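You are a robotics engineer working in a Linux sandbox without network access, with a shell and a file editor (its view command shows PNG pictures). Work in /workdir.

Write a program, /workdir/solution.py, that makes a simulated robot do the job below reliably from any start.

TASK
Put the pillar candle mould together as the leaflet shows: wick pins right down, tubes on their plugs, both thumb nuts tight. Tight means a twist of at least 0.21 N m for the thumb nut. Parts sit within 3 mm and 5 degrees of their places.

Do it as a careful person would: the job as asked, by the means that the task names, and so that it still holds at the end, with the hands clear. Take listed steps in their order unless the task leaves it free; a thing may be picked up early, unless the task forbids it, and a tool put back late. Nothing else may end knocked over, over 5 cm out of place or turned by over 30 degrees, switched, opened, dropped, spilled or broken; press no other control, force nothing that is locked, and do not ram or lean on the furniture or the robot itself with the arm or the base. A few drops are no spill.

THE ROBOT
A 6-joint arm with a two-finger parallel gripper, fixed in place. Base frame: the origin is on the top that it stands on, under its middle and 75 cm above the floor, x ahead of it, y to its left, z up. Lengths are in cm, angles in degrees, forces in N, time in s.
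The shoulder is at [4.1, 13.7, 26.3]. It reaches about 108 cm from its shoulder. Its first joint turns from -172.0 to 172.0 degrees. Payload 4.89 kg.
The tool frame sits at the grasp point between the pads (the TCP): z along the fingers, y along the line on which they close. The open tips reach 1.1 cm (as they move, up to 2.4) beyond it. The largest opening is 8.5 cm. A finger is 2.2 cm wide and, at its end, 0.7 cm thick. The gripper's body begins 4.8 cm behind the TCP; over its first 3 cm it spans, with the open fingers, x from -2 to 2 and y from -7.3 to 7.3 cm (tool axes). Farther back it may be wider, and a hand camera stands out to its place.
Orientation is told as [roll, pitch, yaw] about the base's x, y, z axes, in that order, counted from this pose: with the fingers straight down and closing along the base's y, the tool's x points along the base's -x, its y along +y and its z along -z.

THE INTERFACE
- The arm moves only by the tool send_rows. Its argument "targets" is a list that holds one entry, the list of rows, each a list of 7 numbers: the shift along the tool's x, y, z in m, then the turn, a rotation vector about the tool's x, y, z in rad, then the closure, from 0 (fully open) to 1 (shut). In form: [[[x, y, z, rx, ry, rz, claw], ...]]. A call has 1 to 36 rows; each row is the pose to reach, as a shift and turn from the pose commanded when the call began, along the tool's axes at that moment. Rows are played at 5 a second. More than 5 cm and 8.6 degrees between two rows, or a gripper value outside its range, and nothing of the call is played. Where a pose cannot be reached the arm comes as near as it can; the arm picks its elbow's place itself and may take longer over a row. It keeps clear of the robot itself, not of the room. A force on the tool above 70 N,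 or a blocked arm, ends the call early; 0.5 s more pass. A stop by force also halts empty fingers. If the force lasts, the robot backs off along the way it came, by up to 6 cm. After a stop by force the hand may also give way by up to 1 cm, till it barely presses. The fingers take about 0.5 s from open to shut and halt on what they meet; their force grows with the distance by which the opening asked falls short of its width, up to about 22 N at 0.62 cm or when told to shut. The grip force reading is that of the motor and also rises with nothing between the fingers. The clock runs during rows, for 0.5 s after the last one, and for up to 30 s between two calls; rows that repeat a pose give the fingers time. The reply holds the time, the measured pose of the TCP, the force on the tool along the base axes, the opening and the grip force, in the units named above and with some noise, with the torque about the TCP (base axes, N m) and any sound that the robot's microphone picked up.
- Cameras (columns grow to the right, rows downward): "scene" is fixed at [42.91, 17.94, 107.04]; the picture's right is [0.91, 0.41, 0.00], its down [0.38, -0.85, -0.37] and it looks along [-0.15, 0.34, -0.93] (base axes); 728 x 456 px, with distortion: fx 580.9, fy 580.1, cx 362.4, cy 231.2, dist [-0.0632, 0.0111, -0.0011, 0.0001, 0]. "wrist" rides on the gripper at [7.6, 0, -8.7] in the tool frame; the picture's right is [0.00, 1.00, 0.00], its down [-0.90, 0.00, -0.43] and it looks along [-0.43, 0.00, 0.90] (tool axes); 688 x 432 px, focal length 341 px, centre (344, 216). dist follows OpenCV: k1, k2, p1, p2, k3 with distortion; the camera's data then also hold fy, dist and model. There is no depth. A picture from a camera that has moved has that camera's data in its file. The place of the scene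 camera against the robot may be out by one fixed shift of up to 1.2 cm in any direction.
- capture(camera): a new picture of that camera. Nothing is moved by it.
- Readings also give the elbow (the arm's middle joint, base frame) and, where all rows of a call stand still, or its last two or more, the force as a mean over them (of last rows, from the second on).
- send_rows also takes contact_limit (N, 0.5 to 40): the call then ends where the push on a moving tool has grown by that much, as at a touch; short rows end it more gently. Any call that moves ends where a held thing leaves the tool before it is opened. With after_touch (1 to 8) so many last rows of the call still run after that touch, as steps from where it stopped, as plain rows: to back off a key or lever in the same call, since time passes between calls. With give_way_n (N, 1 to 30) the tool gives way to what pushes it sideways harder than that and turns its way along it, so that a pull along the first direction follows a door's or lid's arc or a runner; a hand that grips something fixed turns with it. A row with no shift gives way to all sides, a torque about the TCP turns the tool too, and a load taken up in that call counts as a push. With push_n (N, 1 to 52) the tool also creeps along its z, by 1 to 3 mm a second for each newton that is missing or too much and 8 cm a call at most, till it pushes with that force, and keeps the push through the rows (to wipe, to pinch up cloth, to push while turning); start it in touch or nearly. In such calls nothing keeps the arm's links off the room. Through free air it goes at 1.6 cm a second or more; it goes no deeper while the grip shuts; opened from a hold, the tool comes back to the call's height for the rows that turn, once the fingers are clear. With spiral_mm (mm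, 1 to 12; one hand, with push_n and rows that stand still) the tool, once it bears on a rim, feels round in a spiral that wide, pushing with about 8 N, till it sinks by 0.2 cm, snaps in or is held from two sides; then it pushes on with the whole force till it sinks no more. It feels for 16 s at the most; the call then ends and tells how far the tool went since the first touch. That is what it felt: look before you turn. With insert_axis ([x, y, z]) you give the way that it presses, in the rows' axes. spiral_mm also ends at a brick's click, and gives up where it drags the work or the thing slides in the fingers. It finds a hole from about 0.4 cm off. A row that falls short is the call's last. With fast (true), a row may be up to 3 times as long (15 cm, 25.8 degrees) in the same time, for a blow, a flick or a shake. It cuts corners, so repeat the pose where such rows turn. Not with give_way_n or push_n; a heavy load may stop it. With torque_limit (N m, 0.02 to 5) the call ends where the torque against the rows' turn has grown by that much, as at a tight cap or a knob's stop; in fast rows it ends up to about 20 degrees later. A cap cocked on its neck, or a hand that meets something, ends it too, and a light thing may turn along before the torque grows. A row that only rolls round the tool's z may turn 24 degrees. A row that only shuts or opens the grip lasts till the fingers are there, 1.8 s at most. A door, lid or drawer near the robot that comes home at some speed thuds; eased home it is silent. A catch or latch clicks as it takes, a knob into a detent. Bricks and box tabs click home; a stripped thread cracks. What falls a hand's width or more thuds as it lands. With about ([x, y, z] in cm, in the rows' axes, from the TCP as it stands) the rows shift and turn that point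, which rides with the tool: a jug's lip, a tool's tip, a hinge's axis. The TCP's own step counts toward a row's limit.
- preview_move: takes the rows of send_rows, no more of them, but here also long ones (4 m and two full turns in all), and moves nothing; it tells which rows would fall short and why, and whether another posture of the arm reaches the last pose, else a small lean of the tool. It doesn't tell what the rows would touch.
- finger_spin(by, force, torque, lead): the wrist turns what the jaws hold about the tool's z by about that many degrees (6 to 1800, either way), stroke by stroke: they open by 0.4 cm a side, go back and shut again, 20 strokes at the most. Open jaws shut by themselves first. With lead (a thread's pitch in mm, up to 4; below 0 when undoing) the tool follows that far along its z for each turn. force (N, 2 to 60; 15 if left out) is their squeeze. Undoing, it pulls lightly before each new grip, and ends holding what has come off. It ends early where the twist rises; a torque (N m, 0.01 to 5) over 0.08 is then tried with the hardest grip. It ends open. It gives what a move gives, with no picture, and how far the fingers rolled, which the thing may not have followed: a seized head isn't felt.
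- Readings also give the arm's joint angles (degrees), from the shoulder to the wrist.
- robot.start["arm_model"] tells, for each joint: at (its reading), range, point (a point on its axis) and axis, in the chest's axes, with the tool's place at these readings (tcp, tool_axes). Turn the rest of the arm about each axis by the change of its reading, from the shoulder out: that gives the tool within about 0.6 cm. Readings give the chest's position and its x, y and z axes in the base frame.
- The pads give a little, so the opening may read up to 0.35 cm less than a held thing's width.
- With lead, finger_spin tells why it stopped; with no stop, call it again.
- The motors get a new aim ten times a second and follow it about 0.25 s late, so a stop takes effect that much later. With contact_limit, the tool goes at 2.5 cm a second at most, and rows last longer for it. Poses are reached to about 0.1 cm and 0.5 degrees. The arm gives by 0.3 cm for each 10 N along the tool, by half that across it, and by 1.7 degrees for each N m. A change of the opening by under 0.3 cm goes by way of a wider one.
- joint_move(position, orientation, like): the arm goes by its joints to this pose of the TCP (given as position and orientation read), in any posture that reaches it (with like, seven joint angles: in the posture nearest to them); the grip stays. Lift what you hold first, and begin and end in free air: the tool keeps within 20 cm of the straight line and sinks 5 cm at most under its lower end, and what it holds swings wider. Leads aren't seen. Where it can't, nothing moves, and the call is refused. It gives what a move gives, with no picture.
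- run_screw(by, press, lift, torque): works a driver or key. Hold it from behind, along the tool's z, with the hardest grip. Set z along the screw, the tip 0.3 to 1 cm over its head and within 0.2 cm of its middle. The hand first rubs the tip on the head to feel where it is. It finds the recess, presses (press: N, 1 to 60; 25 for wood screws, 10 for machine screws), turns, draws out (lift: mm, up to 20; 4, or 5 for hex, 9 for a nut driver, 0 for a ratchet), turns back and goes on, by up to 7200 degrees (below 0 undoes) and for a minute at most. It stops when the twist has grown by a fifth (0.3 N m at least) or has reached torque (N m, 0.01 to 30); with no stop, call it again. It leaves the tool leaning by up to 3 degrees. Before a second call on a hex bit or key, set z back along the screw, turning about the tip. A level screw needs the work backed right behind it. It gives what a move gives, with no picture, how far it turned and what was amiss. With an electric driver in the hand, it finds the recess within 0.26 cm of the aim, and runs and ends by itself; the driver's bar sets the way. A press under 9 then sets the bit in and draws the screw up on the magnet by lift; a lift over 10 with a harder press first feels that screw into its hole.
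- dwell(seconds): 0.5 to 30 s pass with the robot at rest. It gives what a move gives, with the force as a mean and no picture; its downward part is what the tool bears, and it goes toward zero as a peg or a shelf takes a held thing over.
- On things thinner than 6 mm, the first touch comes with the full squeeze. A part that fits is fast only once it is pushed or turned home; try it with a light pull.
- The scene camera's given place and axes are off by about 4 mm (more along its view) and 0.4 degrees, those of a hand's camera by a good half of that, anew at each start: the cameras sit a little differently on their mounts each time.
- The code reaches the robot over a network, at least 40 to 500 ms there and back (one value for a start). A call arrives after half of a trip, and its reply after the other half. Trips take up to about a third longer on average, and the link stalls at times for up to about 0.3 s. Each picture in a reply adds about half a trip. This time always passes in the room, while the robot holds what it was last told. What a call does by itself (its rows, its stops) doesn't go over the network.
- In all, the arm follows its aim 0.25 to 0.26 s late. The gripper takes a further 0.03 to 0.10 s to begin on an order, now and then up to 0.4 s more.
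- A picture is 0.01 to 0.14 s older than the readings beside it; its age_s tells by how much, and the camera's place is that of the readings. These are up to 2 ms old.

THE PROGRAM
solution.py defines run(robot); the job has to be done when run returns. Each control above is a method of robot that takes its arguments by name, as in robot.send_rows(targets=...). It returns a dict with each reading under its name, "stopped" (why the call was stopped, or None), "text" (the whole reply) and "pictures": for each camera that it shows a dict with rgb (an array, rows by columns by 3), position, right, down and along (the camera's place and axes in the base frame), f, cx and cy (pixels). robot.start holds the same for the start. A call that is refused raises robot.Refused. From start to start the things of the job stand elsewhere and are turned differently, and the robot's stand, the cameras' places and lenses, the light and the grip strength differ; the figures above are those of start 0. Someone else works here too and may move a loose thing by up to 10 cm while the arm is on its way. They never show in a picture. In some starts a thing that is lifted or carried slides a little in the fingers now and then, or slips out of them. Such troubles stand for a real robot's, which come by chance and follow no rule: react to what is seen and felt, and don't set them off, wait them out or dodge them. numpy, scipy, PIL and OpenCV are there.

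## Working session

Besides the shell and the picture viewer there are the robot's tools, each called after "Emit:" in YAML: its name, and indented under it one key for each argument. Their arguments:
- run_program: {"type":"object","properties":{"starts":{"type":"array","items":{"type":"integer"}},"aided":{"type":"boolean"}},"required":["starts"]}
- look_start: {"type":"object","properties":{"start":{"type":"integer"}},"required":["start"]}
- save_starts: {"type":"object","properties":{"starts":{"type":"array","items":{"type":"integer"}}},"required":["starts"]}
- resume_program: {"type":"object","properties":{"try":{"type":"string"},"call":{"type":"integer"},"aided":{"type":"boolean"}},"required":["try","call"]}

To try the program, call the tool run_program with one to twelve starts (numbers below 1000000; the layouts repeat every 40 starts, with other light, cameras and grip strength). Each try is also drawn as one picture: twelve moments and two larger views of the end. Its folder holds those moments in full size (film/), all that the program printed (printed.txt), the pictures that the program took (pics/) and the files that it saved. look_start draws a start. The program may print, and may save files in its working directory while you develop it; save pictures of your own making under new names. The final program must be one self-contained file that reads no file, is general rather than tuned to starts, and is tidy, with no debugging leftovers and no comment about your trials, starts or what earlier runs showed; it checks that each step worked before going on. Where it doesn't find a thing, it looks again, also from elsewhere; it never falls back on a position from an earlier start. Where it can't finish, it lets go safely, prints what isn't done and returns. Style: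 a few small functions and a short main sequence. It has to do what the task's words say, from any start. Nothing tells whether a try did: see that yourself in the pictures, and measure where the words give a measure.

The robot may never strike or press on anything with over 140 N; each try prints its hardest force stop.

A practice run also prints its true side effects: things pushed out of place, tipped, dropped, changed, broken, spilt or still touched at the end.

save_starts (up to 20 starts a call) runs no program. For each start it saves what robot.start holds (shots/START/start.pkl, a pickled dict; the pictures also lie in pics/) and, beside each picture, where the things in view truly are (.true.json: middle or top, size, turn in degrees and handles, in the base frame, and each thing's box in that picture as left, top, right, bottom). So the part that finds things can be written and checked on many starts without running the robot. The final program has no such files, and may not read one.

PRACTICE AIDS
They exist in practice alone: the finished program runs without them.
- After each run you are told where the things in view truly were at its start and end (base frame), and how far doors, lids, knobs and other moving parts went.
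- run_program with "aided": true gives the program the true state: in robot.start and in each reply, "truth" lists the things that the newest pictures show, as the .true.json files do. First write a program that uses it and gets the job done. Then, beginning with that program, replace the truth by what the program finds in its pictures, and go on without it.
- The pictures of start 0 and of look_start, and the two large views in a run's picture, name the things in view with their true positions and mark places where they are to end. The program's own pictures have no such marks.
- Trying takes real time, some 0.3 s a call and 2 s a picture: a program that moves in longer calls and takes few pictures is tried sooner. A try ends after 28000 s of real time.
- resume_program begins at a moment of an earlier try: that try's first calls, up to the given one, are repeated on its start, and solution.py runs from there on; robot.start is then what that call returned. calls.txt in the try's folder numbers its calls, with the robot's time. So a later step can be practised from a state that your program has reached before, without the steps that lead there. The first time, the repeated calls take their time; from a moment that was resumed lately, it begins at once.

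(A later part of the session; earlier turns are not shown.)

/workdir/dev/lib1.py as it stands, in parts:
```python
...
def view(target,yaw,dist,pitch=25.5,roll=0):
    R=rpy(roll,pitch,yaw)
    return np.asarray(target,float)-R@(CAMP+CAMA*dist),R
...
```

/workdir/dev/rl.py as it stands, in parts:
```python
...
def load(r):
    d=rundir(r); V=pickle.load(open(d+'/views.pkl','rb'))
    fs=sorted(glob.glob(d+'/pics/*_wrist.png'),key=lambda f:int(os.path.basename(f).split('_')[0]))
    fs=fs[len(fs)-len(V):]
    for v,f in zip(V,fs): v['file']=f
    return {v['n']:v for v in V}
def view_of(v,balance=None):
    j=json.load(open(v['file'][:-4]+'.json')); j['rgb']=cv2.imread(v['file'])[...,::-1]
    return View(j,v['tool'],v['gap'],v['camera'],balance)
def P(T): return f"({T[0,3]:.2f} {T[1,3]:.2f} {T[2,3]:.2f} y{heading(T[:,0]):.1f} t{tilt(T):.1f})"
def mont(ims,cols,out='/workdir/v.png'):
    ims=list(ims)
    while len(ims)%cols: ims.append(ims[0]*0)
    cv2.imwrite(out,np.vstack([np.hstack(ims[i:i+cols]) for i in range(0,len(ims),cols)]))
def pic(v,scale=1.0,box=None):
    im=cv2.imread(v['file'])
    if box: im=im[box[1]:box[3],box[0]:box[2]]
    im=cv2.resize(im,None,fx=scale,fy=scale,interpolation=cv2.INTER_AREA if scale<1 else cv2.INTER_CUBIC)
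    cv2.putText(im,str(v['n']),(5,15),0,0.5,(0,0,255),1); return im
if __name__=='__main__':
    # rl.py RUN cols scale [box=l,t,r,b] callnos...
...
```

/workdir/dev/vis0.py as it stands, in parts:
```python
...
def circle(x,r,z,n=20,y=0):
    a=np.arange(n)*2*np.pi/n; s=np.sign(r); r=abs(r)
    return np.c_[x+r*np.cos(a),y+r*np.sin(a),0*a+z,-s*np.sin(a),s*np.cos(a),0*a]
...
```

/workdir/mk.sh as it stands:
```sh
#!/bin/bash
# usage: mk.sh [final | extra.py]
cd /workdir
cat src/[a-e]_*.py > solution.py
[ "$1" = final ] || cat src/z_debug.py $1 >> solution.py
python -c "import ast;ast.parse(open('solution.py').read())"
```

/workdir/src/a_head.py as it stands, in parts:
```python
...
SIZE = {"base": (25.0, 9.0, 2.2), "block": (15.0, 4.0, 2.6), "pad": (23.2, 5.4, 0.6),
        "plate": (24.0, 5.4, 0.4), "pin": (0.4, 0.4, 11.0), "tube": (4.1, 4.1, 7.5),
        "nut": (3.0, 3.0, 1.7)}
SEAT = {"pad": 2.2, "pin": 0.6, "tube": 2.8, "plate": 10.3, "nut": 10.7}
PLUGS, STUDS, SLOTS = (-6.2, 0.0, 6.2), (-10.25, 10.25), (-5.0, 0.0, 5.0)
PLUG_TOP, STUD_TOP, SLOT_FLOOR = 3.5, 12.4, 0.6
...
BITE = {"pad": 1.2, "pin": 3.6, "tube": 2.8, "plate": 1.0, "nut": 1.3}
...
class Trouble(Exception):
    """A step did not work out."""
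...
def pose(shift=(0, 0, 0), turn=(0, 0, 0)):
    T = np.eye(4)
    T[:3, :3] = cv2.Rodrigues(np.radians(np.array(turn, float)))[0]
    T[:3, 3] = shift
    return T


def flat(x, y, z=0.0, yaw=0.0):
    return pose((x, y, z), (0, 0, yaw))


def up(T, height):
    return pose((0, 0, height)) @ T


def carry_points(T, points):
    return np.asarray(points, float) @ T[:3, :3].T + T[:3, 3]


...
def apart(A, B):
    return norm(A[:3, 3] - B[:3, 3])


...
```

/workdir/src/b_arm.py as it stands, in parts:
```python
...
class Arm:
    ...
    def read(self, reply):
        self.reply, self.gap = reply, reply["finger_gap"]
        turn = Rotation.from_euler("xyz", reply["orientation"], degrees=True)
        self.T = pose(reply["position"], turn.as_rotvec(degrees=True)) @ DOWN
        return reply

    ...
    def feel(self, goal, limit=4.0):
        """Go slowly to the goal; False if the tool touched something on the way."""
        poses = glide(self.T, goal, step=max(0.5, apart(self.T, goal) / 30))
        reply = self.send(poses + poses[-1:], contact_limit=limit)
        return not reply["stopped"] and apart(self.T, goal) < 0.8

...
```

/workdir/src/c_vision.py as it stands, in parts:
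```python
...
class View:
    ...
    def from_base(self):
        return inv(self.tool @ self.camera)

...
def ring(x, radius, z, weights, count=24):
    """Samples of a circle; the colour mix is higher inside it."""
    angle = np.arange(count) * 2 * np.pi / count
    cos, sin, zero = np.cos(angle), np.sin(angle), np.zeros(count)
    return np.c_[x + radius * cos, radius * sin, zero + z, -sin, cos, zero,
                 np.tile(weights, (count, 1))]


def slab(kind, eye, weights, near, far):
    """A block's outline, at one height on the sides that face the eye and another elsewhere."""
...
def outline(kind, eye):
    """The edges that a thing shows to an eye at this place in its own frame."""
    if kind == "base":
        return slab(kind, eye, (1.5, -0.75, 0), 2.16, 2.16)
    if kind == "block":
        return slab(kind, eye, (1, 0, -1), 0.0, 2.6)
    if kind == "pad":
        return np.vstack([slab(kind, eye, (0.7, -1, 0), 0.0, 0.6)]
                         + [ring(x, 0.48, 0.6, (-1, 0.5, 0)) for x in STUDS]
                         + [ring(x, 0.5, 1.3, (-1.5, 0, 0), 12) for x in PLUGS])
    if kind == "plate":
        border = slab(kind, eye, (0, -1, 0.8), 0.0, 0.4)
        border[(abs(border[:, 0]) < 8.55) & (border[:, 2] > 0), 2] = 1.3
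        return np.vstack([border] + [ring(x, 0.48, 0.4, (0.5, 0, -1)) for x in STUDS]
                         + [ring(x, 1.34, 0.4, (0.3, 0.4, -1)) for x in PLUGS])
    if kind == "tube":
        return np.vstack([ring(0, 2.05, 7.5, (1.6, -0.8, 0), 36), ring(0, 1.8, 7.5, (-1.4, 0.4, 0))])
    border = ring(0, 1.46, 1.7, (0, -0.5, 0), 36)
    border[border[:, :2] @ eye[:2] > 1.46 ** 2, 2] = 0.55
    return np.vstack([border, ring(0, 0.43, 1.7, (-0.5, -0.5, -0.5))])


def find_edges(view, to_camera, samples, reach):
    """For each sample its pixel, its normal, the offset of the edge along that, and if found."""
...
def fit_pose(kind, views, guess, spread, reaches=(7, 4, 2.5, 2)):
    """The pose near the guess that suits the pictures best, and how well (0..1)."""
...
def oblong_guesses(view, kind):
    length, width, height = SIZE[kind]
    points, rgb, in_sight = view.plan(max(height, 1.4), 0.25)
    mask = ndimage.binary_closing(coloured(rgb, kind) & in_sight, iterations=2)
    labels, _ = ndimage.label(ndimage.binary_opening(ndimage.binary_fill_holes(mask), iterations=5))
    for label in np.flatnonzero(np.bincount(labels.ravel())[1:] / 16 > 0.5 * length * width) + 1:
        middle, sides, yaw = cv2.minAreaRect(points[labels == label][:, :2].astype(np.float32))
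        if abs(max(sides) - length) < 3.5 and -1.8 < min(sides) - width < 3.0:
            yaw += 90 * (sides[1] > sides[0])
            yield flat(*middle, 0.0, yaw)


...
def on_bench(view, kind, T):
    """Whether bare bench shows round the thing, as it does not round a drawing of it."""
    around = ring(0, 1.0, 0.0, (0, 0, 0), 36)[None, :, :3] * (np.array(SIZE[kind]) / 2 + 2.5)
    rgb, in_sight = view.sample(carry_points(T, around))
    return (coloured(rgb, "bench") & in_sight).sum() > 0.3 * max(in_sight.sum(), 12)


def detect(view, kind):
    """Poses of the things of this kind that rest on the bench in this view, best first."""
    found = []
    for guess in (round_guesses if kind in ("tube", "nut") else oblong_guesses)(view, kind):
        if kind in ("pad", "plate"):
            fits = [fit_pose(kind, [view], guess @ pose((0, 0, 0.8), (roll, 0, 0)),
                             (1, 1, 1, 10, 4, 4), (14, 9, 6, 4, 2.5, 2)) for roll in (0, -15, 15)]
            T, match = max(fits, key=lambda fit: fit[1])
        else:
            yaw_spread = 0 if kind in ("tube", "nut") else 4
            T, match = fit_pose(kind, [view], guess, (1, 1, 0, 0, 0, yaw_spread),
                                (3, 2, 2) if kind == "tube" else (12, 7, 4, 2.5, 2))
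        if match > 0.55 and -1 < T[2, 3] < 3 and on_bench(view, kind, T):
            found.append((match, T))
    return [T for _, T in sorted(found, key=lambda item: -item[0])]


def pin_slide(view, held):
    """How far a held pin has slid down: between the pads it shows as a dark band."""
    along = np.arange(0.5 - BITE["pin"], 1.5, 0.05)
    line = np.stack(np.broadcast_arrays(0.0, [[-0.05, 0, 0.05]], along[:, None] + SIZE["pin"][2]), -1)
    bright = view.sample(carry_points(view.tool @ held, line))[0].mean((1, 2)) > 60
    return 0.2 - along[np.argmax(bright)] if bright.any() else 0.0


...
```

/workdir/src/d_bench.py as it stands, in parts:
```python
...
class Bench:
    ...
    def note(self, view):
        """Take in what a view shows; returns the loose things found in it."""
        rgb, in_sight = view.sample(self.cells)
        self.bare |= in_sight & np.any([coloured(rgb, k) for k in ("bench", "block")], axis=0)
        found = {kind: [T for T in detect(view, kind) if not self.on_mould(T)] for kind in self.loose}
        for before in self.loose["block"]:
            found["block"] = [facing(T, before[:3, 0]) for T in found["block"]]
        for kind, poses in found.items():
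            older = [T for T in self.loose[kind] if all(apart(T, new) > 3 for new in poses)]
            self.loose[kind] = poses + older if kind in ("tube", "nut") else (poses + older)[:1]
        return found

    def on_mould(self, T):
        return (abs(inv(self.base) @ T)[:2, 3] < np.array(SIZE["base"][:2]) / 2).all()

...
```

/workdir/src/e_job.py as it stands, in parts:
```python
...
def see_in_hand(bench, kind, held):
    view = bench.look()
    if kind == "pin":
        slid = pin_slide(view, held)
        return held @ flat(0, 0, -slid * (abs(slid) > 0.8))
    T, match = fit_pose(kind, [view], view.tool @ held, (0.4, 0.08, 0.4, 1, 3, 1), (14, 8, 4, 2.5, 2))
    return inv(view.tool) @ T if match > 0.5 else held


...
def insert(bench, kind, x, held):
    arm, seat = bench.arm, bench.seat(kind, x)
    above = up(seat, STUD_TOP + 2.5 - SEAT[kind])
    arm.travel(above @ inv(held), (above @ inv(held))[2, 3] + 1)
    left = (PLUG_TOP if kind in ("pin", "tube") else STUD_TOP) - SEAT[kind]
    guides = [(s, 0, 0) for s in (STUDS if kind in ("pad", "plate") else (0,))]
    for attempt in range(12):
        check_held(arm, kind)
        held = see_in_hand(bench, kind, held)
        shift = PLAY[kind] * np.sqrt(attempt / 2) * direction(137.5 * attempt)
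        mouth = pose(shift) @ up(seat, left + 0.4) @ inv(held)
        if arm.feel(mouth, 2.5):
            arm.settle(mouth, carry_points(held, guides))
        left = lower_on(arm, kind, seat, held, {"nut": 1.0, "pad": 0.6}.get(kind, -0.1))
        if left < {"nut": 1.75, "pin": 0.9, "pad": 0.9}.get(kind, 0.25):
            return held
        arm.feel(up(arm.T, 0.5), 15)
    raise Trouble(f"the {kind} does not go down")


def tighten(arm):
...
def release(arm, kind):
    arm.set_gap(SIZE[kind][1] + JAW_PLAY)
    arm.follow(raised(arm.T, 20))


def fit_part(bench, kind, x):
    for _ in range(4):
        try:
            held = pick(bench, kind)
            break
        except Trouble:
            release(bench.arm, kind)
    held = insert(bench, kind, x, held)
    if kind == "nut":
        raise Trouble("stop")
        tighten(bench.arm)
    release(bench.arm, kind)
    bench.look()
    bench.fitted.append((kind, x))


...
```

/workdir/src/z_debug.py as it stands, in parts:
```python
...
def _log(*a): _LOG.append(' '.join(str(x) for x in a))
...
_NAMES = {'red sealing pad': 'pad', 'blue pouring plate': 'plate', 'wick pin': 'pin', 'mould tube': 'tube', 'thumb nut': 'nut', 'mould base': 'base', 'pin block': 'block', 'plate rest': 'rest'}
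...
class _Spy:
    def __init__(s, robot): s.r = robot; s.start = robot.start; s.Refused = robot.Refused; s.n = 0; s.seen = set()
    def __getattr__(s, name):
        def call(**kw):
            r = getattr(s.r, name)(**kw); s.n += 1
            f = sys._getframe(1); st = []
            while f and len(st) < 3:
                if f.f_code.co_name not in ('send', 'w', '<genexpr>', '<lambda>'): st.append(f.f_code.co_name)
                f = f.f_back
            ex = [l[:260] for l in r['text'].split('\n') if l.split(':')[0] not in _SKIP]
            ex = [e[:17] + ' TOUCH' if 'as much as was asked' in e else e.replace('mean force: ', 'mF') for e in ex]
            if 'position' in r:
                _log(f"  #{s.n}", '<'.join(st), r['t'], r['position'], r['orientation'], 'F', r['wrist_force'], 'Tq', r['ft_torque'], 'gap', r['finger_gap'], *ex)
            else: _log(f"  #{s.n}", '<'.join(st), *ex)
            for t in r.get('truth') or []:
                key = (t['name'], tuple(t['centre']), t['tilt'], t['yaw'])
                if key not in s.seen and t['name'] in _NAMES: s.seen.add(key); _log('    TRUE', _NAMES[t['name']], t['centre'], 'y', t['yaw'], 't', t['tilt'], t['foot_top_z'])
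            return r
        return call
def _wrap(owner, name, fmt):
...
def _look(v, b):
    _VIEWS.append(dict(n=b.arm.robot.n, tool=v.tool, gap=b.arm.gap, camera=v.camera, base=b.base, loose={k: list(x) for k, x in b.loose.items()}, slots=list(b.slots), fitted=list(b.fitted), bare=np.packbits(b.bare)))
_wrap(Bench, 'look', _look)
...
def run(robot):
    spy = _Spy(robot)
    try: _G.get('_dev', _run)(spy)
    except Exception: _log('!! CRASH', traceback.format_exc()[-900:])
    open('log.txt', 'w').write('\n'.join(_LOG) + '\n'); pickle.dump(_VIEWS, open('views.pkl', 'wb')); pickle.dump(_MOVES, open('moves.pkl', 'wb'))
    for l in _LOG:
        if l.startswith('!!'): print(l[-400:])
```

Emit:
run_program:
  starts: [6,12,19,20]
  aided: true

```text
start 6: the program ran to its end; ended at 299 s after 139 calls; force stops 0; side effects: pm pin0 is still touched; picture: runs/014_start6/film.png
truly, at the start (base frame, cm): red sealing pad middle [28.1, -28.8, 1.9], turned 1.0 degrees; blue pouring plate middle [39.7, -13.7, 1.5], turned 177.0 degrees; wick pin middle [28.6, -87.5, 6.1], turned -75.0 degrees; mould tube middle [21.1, -71.5, 3.8], turned -124.0 degrees; wick pin middle [33.5, -86.2, 6.1], turned -75.0 degrees; mould tube middle [29.5, -68.5, 3.8], turned 36.0 degrees; wick pin middle [38.3, -84.8, 6.1], turned -75.0 degrees; mould tube middle [36.3, -76.9, 3.8], turned 10.0 degrees; thumb nut middle [41.2, -40.5, 0.9], turned -21.0 degrees; thumb nut middle [40.1, -62.7, 0.9], turned -7.0 degrees; mould base middle [27.8, -49.6, 6.2], turned -90.0 degrees
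truly, at the end (base frame, cm): red sealing pad middle [27.8, -49.7, 2.9], turned -90.0 degrees; blue pouring plate middle [39.6, -13.7, 1.4], turned 176.0 degrees; wick pin middle [28.0, -41.7, 8.6], turned -43.0 degrees; mould tube middle [21.1, -71.5, 3.8], turned -124.0 degrees; wick pin middle [33.3, -86.0, 6.1], turned -79.0 degrees; mould tube middle [29.5, -68.5, 3.8], turned 36.0 degrees; wick pin middle [38.3, -84.6, 6.1], turned -76.0 degrees; mould tube middle [36.3, -76.9, 3.8], turned 10.0 degrees; thumb nut middle [41.2, -40.5, 0.9], turned -21.0 degrees; thumb nut middle [40.1, -62.7, 0.9], turned -7.0 degrees; mould base middle [27.8, -49.6, 6.2], turned -90.0 degrees; plate rest middle [27.9, -24.1, 0.6], turned -89.0 degrees; leaflet middle [56.2, -49.8, 13.3], turned -91.0 degrees
898, in run
    try: _G.get('_dev', _run)(spy)
         ~~~~~~~~~~~~~~~~~~~~^^^^^
  File "solution.py", line 837, in run
    fit_part(bench, kind, x)
    ~~~~~~~~^^^^^^^^^^^^^^^^
  File "solution.py", line 824, in fit_part
    held = insert(bench, kind, x, held)
  File "solution.py", line 802, in insert
    raise Trouble(f"the {kind} does not go down")
<run_path>.Trouble: the pin does not go down

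start 12: the program ran to its end; ended at 307 s after 151 calls; force stops 0; side effects: none; picture: runs/014_start12/film.png
truly, at the start (base frame, cm): red sealing pad middle [5.7, 34.5, 1.9], turned 139.0 degrees; blue pouring plate middle [-13.0, 25.2, 0.7], turned -1.0 degrees; wick pin middle [39.0, 80.8, 6.1], turned 31.0 degrees; mould tube middle [47.1, 52.4, 3.8], turned -48.0 degrees; wick pin middle [36.4, 85.1, 6.1], turned 31.0 degrees; mould tube middle [34.9, 74.6, 3.8], turned 77.0 degrees; wick pin middle [33.9, 89.4, 6.1], turned 31.0 degrees; mould tube middle [35.4, 62.6, 3.8], turned 22.0 degrees; thumb nut middle [12.6, 58.2, 0.9], turned -152.0 degrees; thumb nut middle [18.3, 66.1, 0.9], turned -1.0 degrees; leaflet middle [-2.5, 72.3, 13.3], turned 44.0 degrees; mould base middle [19.0, 51.2, 6.2], turned 45.0 degrees; plate rest middle [2.6, 31.0, 0.6], turned 49.0 degrees
truly, at the end (base frame, cm): red sealing pad middle [19.0, 51.2, 2.9], turned 45.0 degrees; blue pouring plate middle [-13.0, 25.2, 0.7], turned -1.0 degrees; wick pin middle [14.4, 46.7, 6.1], turned -15.0 degrees; mould tube middle [19.0, 51.2, 6.6], turned -49.0 degrees; wick pin middle [19.0, 51.0, 6.1], turned 0.0 degrees; mould tube middle [23.4, 55.6, 6.6], turned 77.0 degrees; wick pin middle [23.4, 55.7, 6.1], turned 30.0 degrees; mould tube middle [14.6, 46.8, 6.6], turned 22.0 degrees; thumb nut middle [12.6, 58.2, 0.9], turned -152.0 degrees; thumb nut middle [18.3, 66.1, 0.9], turned -1.0 degrees; plate rest middle [2.8, 31.2, 0.6], turned 48.0 degrees; folded green t-shirt middle [-42.2, 8.5, 1.0], turned 44.0 degrees; folded green t-shirt middle [-42.9, 7.9, 3.1], turned 46.0 degrees; pink t-shirt middle [-26.9, -10.0, 3.1], its own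 corners (two of the hem, then the upper outer ends) [[-22.5, -9.6, 0.2], [-27.4, -12.9, 0.1], [-30.7, -18.4, 0.1], [-26.1, -4.0, 0.1]], the middle of its top edge [-31.9, -12.9, 2.2], 20% lying open; mould base middle [19.0, 51.2, 6.2], turned 45.0 degrees
    ~~~~~^^^^^^^^^^^^^^^
  File "solution.py", line 169, in send
    return self.read(self.robot.send_rows(targets=[self.rows(poses)], **options))
                     ~~~~~~~~~~~~~~~~~~~~^^^^^^^^^^^^^^^^^^^^^^^^^^^^^^^^^^^^^^^
  File "solution.py", line 865, in call
    key = (t['name'], tuple(t['centre']), t['tilt'], t['yaw'])
                                          ~^^^^^^^^
KeyError: 'tilt'

start 19: the program ran to its end; ended at 526 s after 232 calls; force stops 0; side effects: none; picture: runs/014_start19/film.png
truly, at the start (base frame, cm): red sealing pad middle [11.4, -46.4, 0.7], turned 112.0 degrees; blue pouring plate middle [40.2, -7.4, 1.8], turned -141.0 degrees; wick pin middle [28.0, -75.9, 6.1], turned -108.0 degrees; mould tube middle [17.0, -65.5, 3.8], turned -122.0 degrees; wick pin middle [32.7, -77.5, 6.1], turned -108.0 degrees; mould tube middle [27.3, -60.0, 3.8], turned -23.0 degrees; wick pin middle [37.5, -79.0, 6.1], turned -108.0 degrees; mould tube middle [46.7, -66.8, 3.8], turned 79.0 degrees; thumb nut middle [41.3, -42.4, 0.9], turned -120.0 degrees; thumb nut middle [36.3, -36.2, 0.9], turned -179.0 degrees; leaflet middle [58.2, -39.6, 13.3], turned -90.0 degrees; plate rest middle [30.8, -14.3, 0.6], turned -90.0 degrees; mould base middle [27.8, -39.6, 6.2], turned -90.0 degrees
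truly, at the end (base frame, cm): red sealing pad middle [11.4, -46.4, 0.7], turned 112.0 degrees; blue pouring plate middle [40.2, -7.4, 1.8], turned -141.0 degrees; wick pin middle [28.0, -75.9, 6.1], turned -108.0 degrees; mould tube middle [17.0, -65.5, 3.8], turned -122.0 degrees; wick pin middle [32.7, -77.5, 6.1], turned -108.0 degrees; mould tube middle [27.3, -60.0, 3.8], turned -23.0 degrees; wick pin middle [37.5, -79.0, 6.1], turned -108.0 degrees; mould tube middle [46.7, -66.8, 3.8], turned 79.0 degrees; thumb nut middle [41.3, -42.4, 0.9], turned -120.0 degrees; thumb nut middle [36.3, -36.2, 0.9], turned -179.0 degrees; mould base middle [27.8, -39.6, 6.2], turned -90.0 degrees; pin block middle [32.9, -77.5, 1.3], turned -108.0 degrees; plate rest middle [30.8, -14.3, 0.6], turned -90.0 degrees
!! TROUBLE in pick the pad was never where it had been seen
!! TROUBLE in pick the pad was never where it had been seen
!! TROUBLE in pick the pad was never where it had been seen
!! TROUBLE in pick the pad was never where it had been seen
ne 898, in run
    try: _G.get('_dev', _run)(spy)
         ~~~~~~~~~~~~~~~~~~~~^^^^^
  File "solution.py", line 837, in run
    fit_part(bench, kind, x)
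    ~~~~~~~~^^^^^^^^^^^^^^^^
  File "solution.py", line 824, in fit_part
    held = insert(bench, kind, x, held)
                                  ^^^^
UnboundLocalError: cannot access local variable 'held' where it is not associated with a value

start 20: the program ran to its end; ended at 464 s after 311 calls; force stops 0; side effects: none; picture: runs/014_start20/film.png
truly, at the start (base frame, cm): red sealing pad middle [41.0, 5.3, 1.9], turned -124.0 degrees; blue pouring plate middle [20.6, 13.6, 0.7], turned 2.0 degrees; wick pin middle [73.5, -41.5, 6.1], turned -35.0 degrees; mould tube middle [52.6, -29.9, 3.8], turned 113.0 degrees; wick pin middle [76.4, -37.5, 6.1], turned -35.0 degrees; mould tube middle [68.7, -30.9, 3.8], turned 104.0 degrees; wick pin middle [79.3, -33.4, 6.1], turned -35.0 degrees; mould tube middle [82.3, -20.9, 3.8], turned 158.0 degrees; thumb nut middle [57.3, -6.5, 0.9], turned -77.0 degrees; thumb nut middle [74.2, -24.1, 0.9], turned 126.0 degrees; mould base middle [51.2, -11.9, 6.2], turned -45.0 degrees; pin block middle [76.4, -37.3, 1.3], turned -36.0 degrees
truly, at the end (base frame, cm): red sealing pad middle [51.1, -11.8, 2.9], turned 135.0 degrees; blue pouring plate middle [20.6, 13.6, 0.7], turned 2.0 degrees; wick pin middle [46.8, -7.5, 6.1], turned 15.0 degrees; mould tube middle [46.7, -7.5, 6.6], turned 118.0 degrees; wick pin middle [51.0, -12.0, 6.1], turned 15.0 degrees; mould tube middle [51.0, -11.8, 6.6], turned 99.0 degrees; wick pin middle [55.5, -16.3, 6.1], turned -30.0 degrees; mould tube middle [55.5, -16.1, 6.6], turned 153.0 degrees; thumb nut middle [74.2, -24.1, 0.9], turned 126.0 degrees; plate rest middle [35.4, 8.1, 0.6], turned -45.0 degrees; mould base middle [51.2,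 -11.9, 6.2], turned -45.0 degrees; folded green t-shirt middle [8.4, 49.3, 1.0], turned -46.0 degrees; pink t-shirt middle [-10.0, 33.9, 3.1], its own corners (two of the hem, then the upper outer ends) [[-9.6, 29.6, 0.2], [-12.9, 34.5, 0.1], [-18.4, 37.7, 0.1], [-4.0, 33.1, 0.1]], the middle of its top edge [-12.9, 39.0, 2.2], 20% lying open; folded green t-shirt middle [7.9, 49.9, 3.1], turned -44.0 degrees
!! TROUBLE in pick the arm did not get there (stopped in row 4: the held thing left the tool; the commanded pose is now the measured one)
    ~~~~~^^^^^^^^^^^^^^^
  File "solution.py", line 169, in send
    return self.read(self.robot.send_rows(targets=[self.rows(poses)], **options))
                     ~~~~~~~~~~~~~~~~~~~~^^^^^^^^^^^^^^^^^^^^^^^^^^^^^^^^^^^^^^^
  File "solution.py", line 865, in call
    key = (t['name'], tuple(t['centre']), t['tilt'], t['yaw'])
                                          ~^^^^^^^^
KeyError: 'tilt'
```

```bash
cd /workdir; for s in 6 12 19 20; do echo "== $s"; grep "^\*\|^!!" runs/014_start$s/log.txt | grep -v picked | cut -c1-150 | tr -s ' ' | paste -sd' ' | sed 's/\* inhand/\n/g'; done
```

```text
== 6
* calib [0.08 0.07 0.24][0.25 0.03 0.23] base(27.79 -49.61 -0.00 y-90.2 t0.0) m0.98 
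 pad [ 1.99 -0.03 -1.51][ 0.16 -0.06 0.25] #30 * left 0.54 
 pin [-1.03 0. -9.81][0. 6.9 0. ] #55 * left 2.87 
 pin [-1.03 0. -9.81][0. 6.9 0. ] #62 * left 2.89 
 pin [-1.03 0. -9.81][0. 6.9 0. ] #67 * left 2.87 
 pin [-1.03 0. -9.81][0. 6.9 0. ] #78 * left 2.88 
 pin [-1.03 0. -9.81][0. 6.9 0. ] #86 * left 2.88 
 pin [-1.03 0. -9.81][0. 6.9 0. ] #93 * left 2.88 
 pin [-1.03 0. -9.81][0. 6.9 0. ] #99 * left 2.17 
 pin [-1.03 0. -9.81][0. 6.9 0. ] #107 * left 2.19 
 pin [-1.03 0. -9.81][0. 6.9 0. ] #112 * left 2.18 
 pin [-1.03 0. -9.81][0. 6.9 0. ] #119 * left 2.17 
 pin [-1.03 0. -9.81][0. 6.9 0. ] #127 * left 2.16 
 pin [-1.03 0. -9.81][0. 6.9 0. ] #131 * left 2.16 !! CRASH Traceback (most recent call last):
== 12
* calib [-0.07 0.06 0.03][-0.21 0.29 0.29] base(18.98 51.18 -0.00 y44.8 t0.0) m0.98 
 pad [-3.61 0.02 -1.52][-0.08 0.19 -0.6 ] #24 * left 0.51 
 pin [-0.1 0. -9.94][0. 0.2 0. ] #43 * left 0.01 
 pin [-1.12 0. -9.75][0. 7. 0.] #63 * left -0.03 
 pin [-2.17 0. -9.53][ 0. 14.1 0. ] #84 * left -0.01 
 tube [ 0.05 0.03 -6.95][ 0.4 -0.05 0. ] #102 * left 0.05 
 tube [-0.05 -0.02 -7.13][-0.09 0.07 -0. ] #119 * left 0.05 
 tube [ 0.03 -0.01 -6.9 ][ 0.07 -0.1 0. ] #138 * left 0.06 !! CRASH e 872, in w
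== 19
* calib [0.01 0.1 0.01][ 0.07 0.08 -0.23] base(27.79 -39.59 -0.00 y-89.8 t0.0) m0.98 !! TROUBLE in pick the pad was never where it had been seen !! TROUBLE in pick the pad was never where it had been seen !! TROUBLE in pick the pad was never where it had been seen !! TROUBLE in pick the pad was never where it had been seen !! CRASH Traceback (most recent call last):
== 20
* calib [0.07 0.15 0.06][0.13 0.29 0.19] base(51.19 -11.86 -0.00 y-45.0 t0.0) m0.98 
 pad [ 0.02 -0. -1.49][ 0.1 -0.43 0.27] #25 * left 0.54 
 pin [ 0.05 0. -9.8 ][ 0. -0.1 0. ] #53 * left -0.01 
 pin [-0.07 0. -9.75][ 0. -0. 0.] #72 * left -0.01 
 pin [ -0.09 0. -12.48][0. 0.1 0. ] #93 * left 0.17 
 tube [-0.04 -0.01 -6.85][-0.06 -3.04 -0. ] #113 * left 0.36 
 tube [-0.03 -0.01 -6.83][-0.05 -3.25 -0. ] #119 * left 0.37 
 tube [-0.01 -0. -6.83][ 0.03 -3.46 0. ] #126 * left 0.42 
 tube [-0.01 -0. -6.83][ 0.03 -3.46 0. ] #131 * left 0.40 
 tube [-0.01 -0. -6.83][ 0.03 -3.46 0. ] #135 * left 0.39 
 tube [-0.01 -0. -6.83][ 0.03 -3.46 0. ] #139 * left 0.66 
 tube [-0.01 -0. -6.83][ 0.03 -3.46 0. ] #146 * left 0.72 
 tube [-0.02 -0. -6.78][ 0. -3.78 0. ] #152 * left 0.67 
 tube [-0.02 -0. -6.78][ 0. -3.78 0. ] #159 * left 0.76 
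 tube [-0.08 0.01 -6.83][ 0.13 -2.57 0. ] #170 * left 0.36 
 tube [ 0.22 0.02 -7.37][0.19 0.78 0.01] #175 * left -0.16 !! TROUBLE in pick the arm did not get there (stopped in row 4: the held thing left the tool; the commanded pose is now the measured one) 
 tube [-0.04 -0. -6.6 ][-0.03 -2.89 -0. ] #203 * left 0.37 
 tube [-0.04 -0. -6.62][-0.03 -2.53 -0. ] #209 * left 0.34 
 tube [-0. -0.01 -6.61][-0.06 -2.96 -0. ] #214 * left 0.37 
 tube [-0. -0.01 -6.61][-0.06 -2.96 -0. ] #220 * left 0.72 
 tube [-0.04 -0.01 -6.62][-0.04 -2.57 -0. ] #227 * left 0.32 
 tube [ 0.03 0. -6.62][ 0.03 -3.24 0. ] #235 * left 0.47 
 tube [ 0.03 0. -6.62][ 0.03 -3.24 0. ] #242 * left 0.39 
 tube [ 0.03 0. -6.62][ 0.03 -3.24 0. ] #247 * left 0.73 
 tube [-0.08 0.02 -6.62][ 0.16 -1.99 0. ] #254 * left 0.71 
 tube [-0.03 -0.04 -6.88][-0.38 0.84 0.01] #259 * left 0.03 
 tube [-0.12 -0. -6.7 ][ 0.03 -2.06 0. ] #287 * left 0.40 
 tube [-0.04 -0.04 -7.02][-0.3 0.94 0. ] #295 * left -0.04 !! CRASH e 872, in w
```

```bash
cd /workdir && sed -i "s/key = (t\['name'\], tuple(t\['centre'\]), t\['tilt'\], t\['yaw'\])/key = (t['name'], tuple(t['centre']), t.get('tilt'), t.get('yaw'))/" src/z_debug.py; ./lg 014_start6 46 61 170| sed 's/ Tq \[[^]]*\]//'; echo;  ./lg 014_start20 90 93 170| sed 's/ Tq \[[^]]*\]//';./lg 014_start20 110 118 170| sed 's/ Tq \[[^]]*\]//'; grep -B3 -A3 "left the tool" runs/014_start20/log.txt | cut -c1-200 | head -7
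```

```text
  #46 follow<pick 103.8 [28.91, -87.27, 17.91] [0.2, -7.1, -135.2] F [0.5, 0.2, -0.2] gap 8.51 mF[-0.19, -0.43, 0.12]
   saw block(32.53 -86.34 -0.00 y15.2 t0.0) tube(21.15 -71.39 0.00 y-0.0 t0.0)
   grasp pin (27.70 -87.65 0.60 y15.2 t0.0) in part (0.06 0.04 9.80 y-150.0 t7.0) room 2.4 clear 2.13
  #49 follow<pick 106.5 [27.62, -87.47, 14.82] [0.0, -6.9, -134.7] F [-0.3, -0.7, 0.9] gap 1.6 mF[0.08, -0.11, -0.15]
  #50 feel<pick 109.2 [27.8, -87.75, 10.64] [0.0, -6.9, -134.7] F [-0.7, 0.3, -0.8] gap 1.6
  #51 settle<pick 110.2 [27.82, -87.55, 10.48] [0.0, -6.9, -134.7] F [1.1, 0.2, 0.5] gap 1.6
  #52 set_gap<pick 112.2 [27.82, -87.55, 10.46] [-0.1, -6.9, -134.7] F [-0.6, 0.4, 0.3] gap 0.41 mF[-0.04, -0.22, 0.05]
    TRUE pin [28.3, -87.0, 6.1] y -82.0 t 2 [0.6, 11.6]
    TRUE pin [33.2, -85.8, 6.1] y -80.0 t 1 [0.6, 11.6]
    TRUE pin [38.3, -84.6, 6.1] y -77.0 t 2 [0.6, 11.6]
    TRUE block [33.3, -85.8, 1.3] y -78.0 t 0 [0.0, 2.6]
  #53 follow<pick 113.6 [27.84, -87.56, 13.51] [0.0, -6.9, -134.7] F [-0.7, 0.0, 0.2] gap 0.41 mF[0.25, 0.17, 0.05]
    TRUE pin [28.3, -87.1, 9.2] y -82.0 t 2 [3.7, 14.7]
    TRUE pin [33.3, -86.0, 6.1] y -79.0 t 1 [0.6, 11.6]
    TRUE pin [38.3, -84.6, 6.1] y -76.0 t 2 [0.6, 11.6]
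    TRUE block [33.3, -85.9, 1.3] y -77.0 t 0 [0.0, 2.6]
* picked pin [-1.03  0.   -9.81][0.  6.9 0. ] #53
  #54 follow<travel 118.6 [27.65, -43.14, 24.49] [-0.3, -7.0, -90.1] F [0.3, 0.2, 0.1] gap 0.41 mF[0.14, 0.17, 0.0]
    TRUE pin [27.6, -42.4, 20.1] y -38.0 t 2 [14.6, 25.6]
* inhand pin [-1.03  0.   -9.81][0.  6.9 0. ] #55
  #56 feel 124.2 [27.93, -43.32, 13.95] [0.2, -7.0, -90.2] F [-0.4, -0.8, -0.8] gap 0.41
    TRUE pin [27.9, -42.6, 9.6] y -38.0 t 2 [4.1, 15.1]
  #57 settle 125.2 [27.82, -43.22, 13.77] [0.2, -6.9, -90.2] F [-0.9, -0.6, -0.4] gap 0.41
    TRUE pin [27.8, -42.5, 9.4] y -38.0 t 2 [3.9, 14.9]
  #58 settle 126.2 [27.82, -43.22, 13.78] [0.2, -6.9, -90.2] F [0.5, -0.3, -0.1] gap 0.41
  #59 creep<lower_on 132.7 [27.78, -43.32, 13.33] [0.2, -6.9, -90.2] F [0.4, 0.6, 3.5] gap 0.41 mF[0.09, 0.07, 3.5]
    TRUE pin [27.8, -42.6, 9.0] y -38.0 t 2 [3.5, 14.5]
  #60 creep<lower_on 138.5 [27.78, -43.32, 13.33] [0.2, -7.0, -90.2] F [-0.4, 0.4, 3.1] gap 0.41 mF[-0.03, 0.08, 3.46]
    TRUE pin [27.8, -42.6, 9.0] y -39.0 t 2 [3.5, 14.5]
* left 2.87
  #61 feel 139.7 [27.82, -43.23, 13.63] [0.2, -6.9, -90.2] F [-1.0, 0.1, -0.5] gap 0.41

  #90 set_gap<pick 181.6 [79.37, -33.29, 10.48] [0.0, -0.1, -50.5] F [0.5, 0.2, -0.5] gap 0.37 mF[0.02, 0.3, 0.15]
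    TRUE pin [79.4, -33.3, 6.1] y -35.0 t 1 [0.6, 11.6]
  #91 follow<pick 182.9 [79.47, -33.15, 13.4] [0.0, -0.1, -50.5] F [-0.4, 1.0, 0.7] gap 0.37 mF[0.14, 0.07, 0.39]
    TRUE pin [79.4, -33.2, 6.3] y -35.0 t 1 [0.8, 11.8]
* picked pin [-0.08  0.   -9.88][0.  0.1 0. ] #91
  #92 follow<travel 187.1 [55.58, -16.12, 24.99] [-0.1, 0.1, -45.3] F [0.3, -0.5, 0.5] gap 0.37 mF[0.0, -0.08, -0.25]
    TRUE pin [55.5, -16.2, 17.8] y -30.0 t 1 [12.3, 23.3]
  #110 set_gap<pick 215.7 [52.61, -29.92, 7.14] [-0.2, 0.2, -45.3] F [0.3, -0.1, -1.1] gap 4.07 mF[-0.32, 0.04, 0.07]
  #111 follow<pick 217.1 [52.59, -30.04, 10.17] [-0.2, 0.2, -45.3] F [0.0, -1.2, -0.7] gap 4.07 mF[0.18, -0.14, -0.29]
    TRUE tube [52.5, -30.0, 6.8] y 113.0 t 0 [3.0, 10.5]
* picked tube [-0.01  0.   -7.14][ 0.  -0.2  0. ] #111
  #112 follow<travel 220.8 [46.84, -7.38, 21.74] [0.1, 0.2, -44.9] F [0.0, 0.1, -0.6] gap 4.07 mF[0.1, 0.24, -0.48]
    TRUE tube [46.8, -7.3, 18.4] y 114.0 t 0 [14.6, 22.1]
   handfit [-0.04 -0.01 -6.85][-0.06 -3.04 -0.  ] m0.61
* inhand tube [-0.04 -0.01 -6.85][-0.06 -3.04 -0.  ] #113
  #114 feel 226.5 [46.93, -7.95, 10.95] [0.2, 2.9, -44.9] F [-0.2, 0.1, -0.5] gap 4.07
    TRUE tube [46.8, -7.8, 7.6] y 114.0 t 3 [3.7, 11.5]
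  #115 settle 227.4 [47.07, -7.81, 10.76] [0.2, 2.9, -44.9] F [0.5, -0.1, -1.0] gap 4.07
    TRUE tube [46.9, -7.6, 7.4] y 114.0 t 3 [3.5, 11.3]
  #116 creep<lower_on 229.6 [47.05, -7.78, 10.01] [0.2, 2.8, -44.9] F [-1.7, 0.7, 5.0] gap 4.07 mF[-0.55, 0.48, 2.55]
    TRUE tube [46.9, -7.6, 6.6] y 114.0 t 3 [2.8, 10.5]
  #117 creep<lower_on 230.9 [47.06, -7.79, 10.0] [0.2, 2.8, -44.9] F [-1.2, 0.7, 5.9] gap 4.07 mF[-1.24, 0.52, 5.43]
    TRUE tube [46.9, -7.6, 6.6] y 114.0 t 2 [2.8, 10.5]
* left 0.36
  #118 feel 232.1 [47.18, -7.85, 10.27] [0.2, 2.9, -44.9] F [-0.3, 1.2, -0.8] gap 4.07
  #187 feel<pick<fit_part 309.7 [68.86, -31.17, 7.1] [-0.2, 0.1, -45.1] F [-0.6, 1.2, 0.0] Tq [-0.03, 0.01, -0.01] gap 5.32
  #188 settle<pick<fit_part 310.6 [68.75, -30.91, 6.86] [-0.2, 0.1, -45.1] F [-0.2, 0.2, -0.1] Tq [-0.02, -0.01, 0.0] gap 5.32
  #189 set_gap<pick<fit_part 312.2 [68.76, -30.89, 6.88] [-0.1, 0.1, -45.1] F [-0.2, 0.1, 0.6] Tq [-0.03, -0.03, 0.01] gap 4.1 mF[0.0, 0.02, 0.1]
  #190 follow<pick<fit_part 314.1 [68.62, -30.91, 9.85] [-0.1, 0.1, -45.1] F [0.1, 0.0, -0.4] Tq [-0.02, 0.0, 0.0] gap 0.0 mF[-0.07, 0.32, 0.17] stopped in row 4: the held thing left the tool; the com
    TRUE tube [68.6, -31.1, 3.8] y 101.0 t 0 [0.0, 7.5]
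!! TROUBLE in pick the arm did not get there (stopped in row 4: the held thing left the tool; the commanded pose is now the measured one)
  #191 set_gap<release<fit_part 315.9 [68.62, -30.92, 9.87] [-0.1, 0.0, -45.1] F [0.0, 0.4, -0.4] Tq [-0.03, -0.01, 0.01] gap 5.36 mF[-0.11, 0.09, 0.25]
```

```bash
cd /workdir && python - <<'E'
exec(open('dev/rl.py').read().split("if __name__")[0])
A=load('014_start20');B=load('014_start19');C=load('014_start6')
print(list(B)[:12])
mont([pic(A[113]),pic(B[list(B)[7]]),pic(C[55]),pic(C[62])],2)
E
```

```text
[2, 4, 6, 8, 10, 12, 14, 17, 19, 21, 23, 26]
```

View /workdir/v.png

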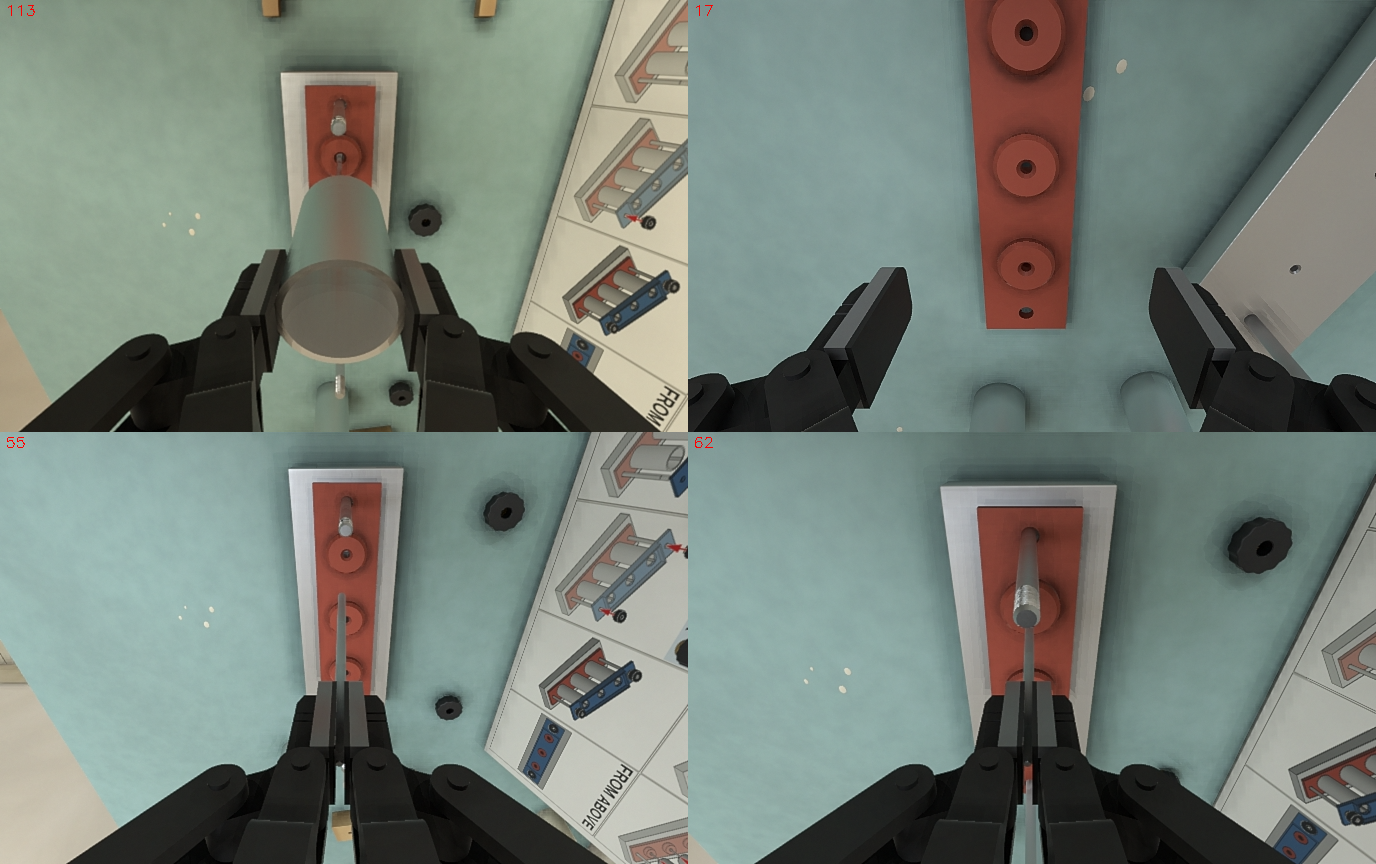

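```bash
cd /workdir && python - <<'E'
p='dev/rl.py'; s=open(p).read()
s=s.replace("if __name__=='__main__':","""def overlay(v,things,scale=2.0,box=None,reach=2):
    im=cv2.resize(np.clip(v.rgb,0,255).astype('uint8')[...,::-1],None,fx=scale,fy=scale,interpolation=cv2.INTER_CUBIC)
    for k,T in things:
        M=v.from_base()@T; px,nm,off,fd=find_edges(v,M,outline(k,inv(M)[:3,3]),reach)
        for p,o,f in zip(px,off,fd): cv2.circle(im,tuple(((p+0.5)*scale-0.5).round().astype(int).tolist()),1,(0,255,0) if f and abs(o)<1 else (0,0,255),-1)
    if box: im=im[int(box[1]*scale):int(box[3]*scale),int(box[0]*scale):int(box[2]*scale)]
    return np.ascontiguousarray(im)
if __name__=='__main__':""")
open(p,'w').write(s)
exec(open('dev/rl.py').read().split("if __name__")[0])
C=load('014_start6'); v=view_of(C[47])
print([P(T) for T in oblong_guesses(v,'block')],[P(T) for T in detect(v,'block')],[P(T) for T in C[47]['loose']['block']])
print(fit_pose('block',[v],detect(v,'block')[0],(.3,.3,0,0,0,2))[1], fit_pose('block',[v],C[47]['loose']['block'][0],(.3,.3,0,0,0,2))[1])
mont([overlay(v,[('block',T) for T in detect(v,'block')])],1)
E
```

```text
['(32.50 -86.25 0.00 y14.7 t0.0)'] ['(32.53 -86.34 -0.00 y15.2 t0.0)'] ['(33.56 -86.14 -0.00 y14.9 t0.0)']
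0.759493670886076 0.958904109589041
```

View /workdir/v.png

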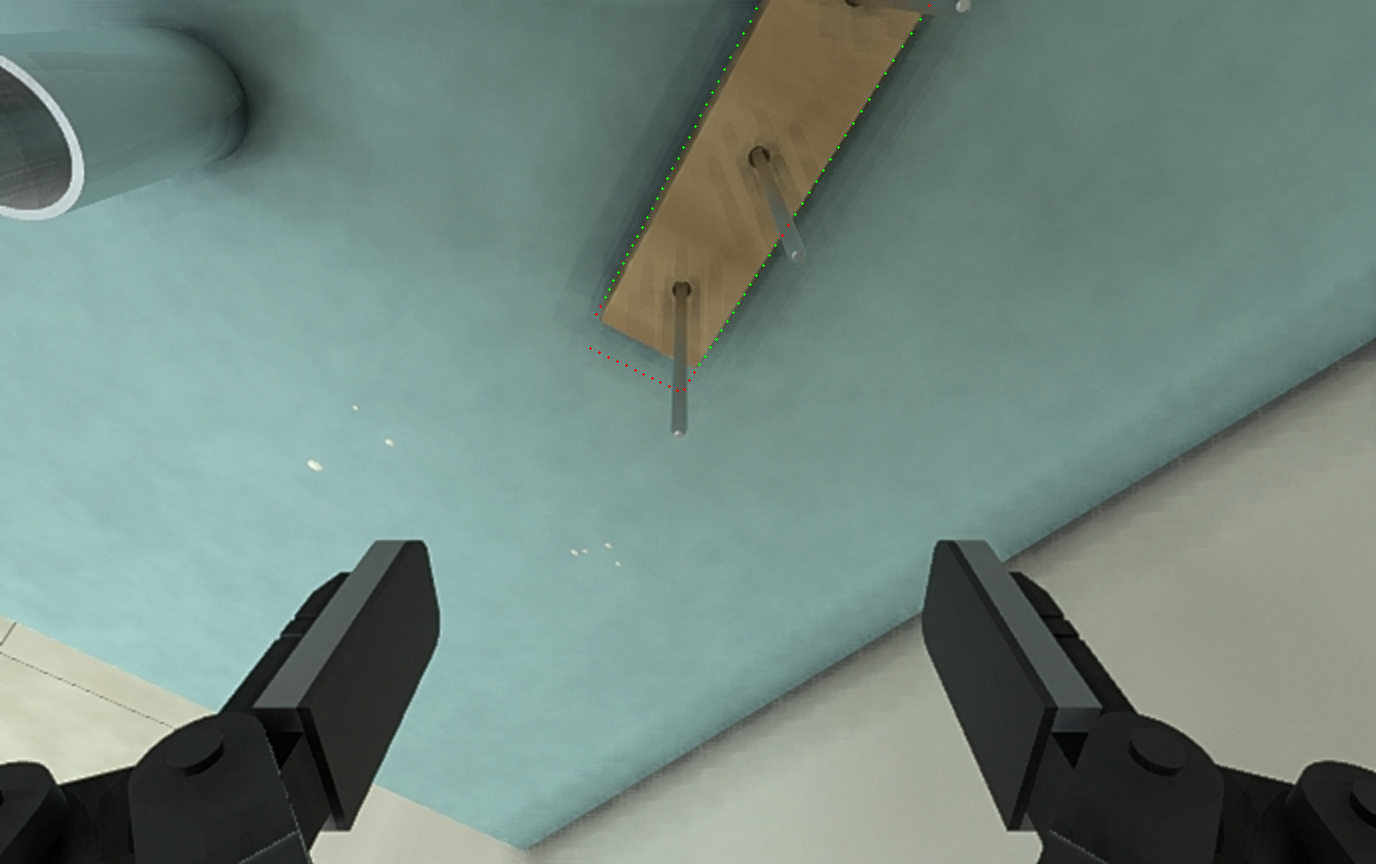

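```bash
cd /workdir && python - <<'E'
p='/workdir/src/c_vision.py'; s=open(p).read()
s=s.replace('''        return slab(kind, eye, (1, 0, -1), 0.0, 2.6)
''','''        return np.vstack([slab(kind, eye, (1, 0, -1), 0.0, 2.6)]
                         + [ring(x, 0.3, 2.6, (-1, 0, 0.3), 12) for x in SLOTS])
''')
s=s.replace('''        if abs(max(sides) - length) < 3.5 and -1.8 < min(sides) - width < 3.0:
            yaw += 90 * (sides[1] > sides[0])
            yield flat(*middle, 0.0, yaw)
''','''        hidden = length - max(sides)
        if -3.5 < hidden < 0.4 * length and -1.8 < min(sides) - width < 3.0:
            for shift in (0, -hidden / 2, hidden / 2) if hidden > 0.5 else (0,):
                yield flat(*middle, 0.0, yaw + 90 * (sides[1] > sides[0])) @ flat(shift, 0)
''')
old=s[s.index('def detect'):s.index('def pin_slide')]
s=s.replace(old,'''def fit_resting(view, kind, guess, rough):
    """Fit a thing that rests on the bench; pad and plate may lie tilted on their rest."""
    if kind in ("pad", "plate"):
        spread, reaches = np.array((1, 1, 1, 10, 4, 4)), (14, 9, 6, 4, 2.5, 2)
    else:
        spread, reaches = np.array((1, 1, 0, 0, 0, 4 * (kind not in ROUND))), (12, 7, 4, 2.5, 2)
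    if rough and kind != "tube":
        return fit_pose(kind, [view], guess, spread, reaches)
    return fit_pose(kind, [view], guess, spread / 3, (3.5, 2.5, 2))


def detect(view, kind, known=()):
    """Poses of the things of this kind that rest on the bench in this view, best first."""
    guesses = list((round_guesses if kind in ROUND else oblong_guesses)(view, kind))
    if kind in ("pad", "plate"):
        guesses = [T @ pose((0, 0, 0.8), (roll, 0, 0)) for T in guesses for roll in (0, -15, 15)]
    fits = [fit_resting(view, kind, T, False) for T in known]
    fits += [fit_resting(view, kind, T, True) for T in guesses]
    found = []
    for T, match in sorted(fits, key=lambda fit: -fit[1]):
        if match > 0.6 and -1 < T[2, 3] < 3 and on_bench(view, kind, T) \\
                and all(apart(T, other) > 0.6 * SIZE[kind][0] for other in found):
            found.append(T)
    return found


''')
open(p,'w').write(s)
p='/workdir/src/a_head.py'; s=open(p).read()
s=s.replace('PLUGS, STUDS','ROUND = ("tube", "nut")\nPLUGS, STUDS',1)
open(p,'w').write(s)
p='/workdir/src/d_bench.py'; s=open(p).read()
s=s.replace('''        found = {kind: [T for T in detect(view, kind) if not self.on_mould(T)] for kind in self.loose}''','''        found = {kind: [T for T in detect(view, kind, known) if not self.on_mould(T)]
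                 for kind, known in self.loose.items()}''')
open(p,'w').write(s)
p='/workdir/src/e_job.py'; s=open(p).read()
s=s.replace('''    T, match = fit_pose(kind, [view], view.tool @ held, (0.4, 0.08, 0.4, 1, 3, 1), (14, 8, 4, 2.5, 2))''','''    spread = (0.05, 0.02, 0.4, 0, 0.1, 0) if kind in ROUND else (0.4, 0.08, 0.4, 1, 3, 1)
    T, match = max((fit_pose(kind, [view], view.tool @ held, spread, reaches)
                    for reaches in ((3, 2.5, 2), (14, 8, 4, 2.5, 2))), key=lambda fit: fit[1])''')
s=s.replace('''        arm.feel(up(arm.T, 0.5), 15)
''','''        arm.feel(up(arm.T, 0.5), 15)
        if kind in ("pin", "tube"):
            left = max(left, PLUG_TOP - SEAT[kind])
''')
s=s.replace('''            release(bench.arm, kind)
    held''','''            release(bench.arm, kind)
    else:
        raise Trouble("no pick")
    held''')
open(p,'w').write(s)
p='/workdir/src/z_debug.py'; s=open(p).read()
s=s.replace('''            return r
        return call''','''            if r.get('truth'): s.truth = [dict(t, name=_NAMES[t['name']]) for t in r['truth'] if t['name'] in _NAMES]
            if r.get('truth') and 'position' in r:
                if r['finger_force'] > 8 and r['finger_gap'] > 0.2:
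                    T = pose(r["position"], Rotation.from_euler("xyz", r["orientation"], degrees=True).as_rotvec(degrees=True))
                    c = [(norm(np.array(t['centre']) - T[:3, 3] + (0, 0, 3)), i) for i, t in enumerate(s.truth) if t['name'] in BITE and abs(SIZE[t['name']][1] - r['finger_gap']) < 0.4]
                    if c and min(c)[0] < 8:
                        t = s.truth[min(c)[1]]; h = carry_points(inv(T), t['centre'])
                        if s.held is not None and norm(h - s.held) > 0.17: _log(f"* SLID {t['name']} {h - s.held} t{t['tilt']} #{s.n} {st[0]}"); s.held = h
                        if s.held is None: s.held = h
                else: s.held = None
            return r
        return call''').replace("s.seen = set()","s.seen = set(); s.truth = []; s.held = None")
s=s.replace("bare=np.packbits(b.bare))","bare=np.packbits(b.bare), truth=b.arm.robot.truth, by=sys._getframe(2).f_code.co_name, loc={k: x for k, x in sys._getframe(2).f_locals.items() if k in ('kind', 'held', 'x')})")
s=s.replace("except Exception: _log('!! CRASH', traceback.format_exc()[-900:])","except Trouble as e: _log('!! ENDED', e)\n    except Exception: _log('!! CRASH', traceback.format_exc()[-900:])")
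open(p,'w').write(s)
E
cat > sm <<'E'
#!/bin/bash
for d in /workdir/runs/$1*; do echo "== $(basename $d)"; grep "^\*\|^!!" $d/log.txt | grep -v "picked\|calib" | sed 's/; the commanded pose is now the measured one//' | cut -c1-150 | tr -s ' ' | paste -sd' ' | sed 's/\* inhand/\n/g'; done
E
chmod +x sm; ./mk.sh
```

```text
(no output)
```

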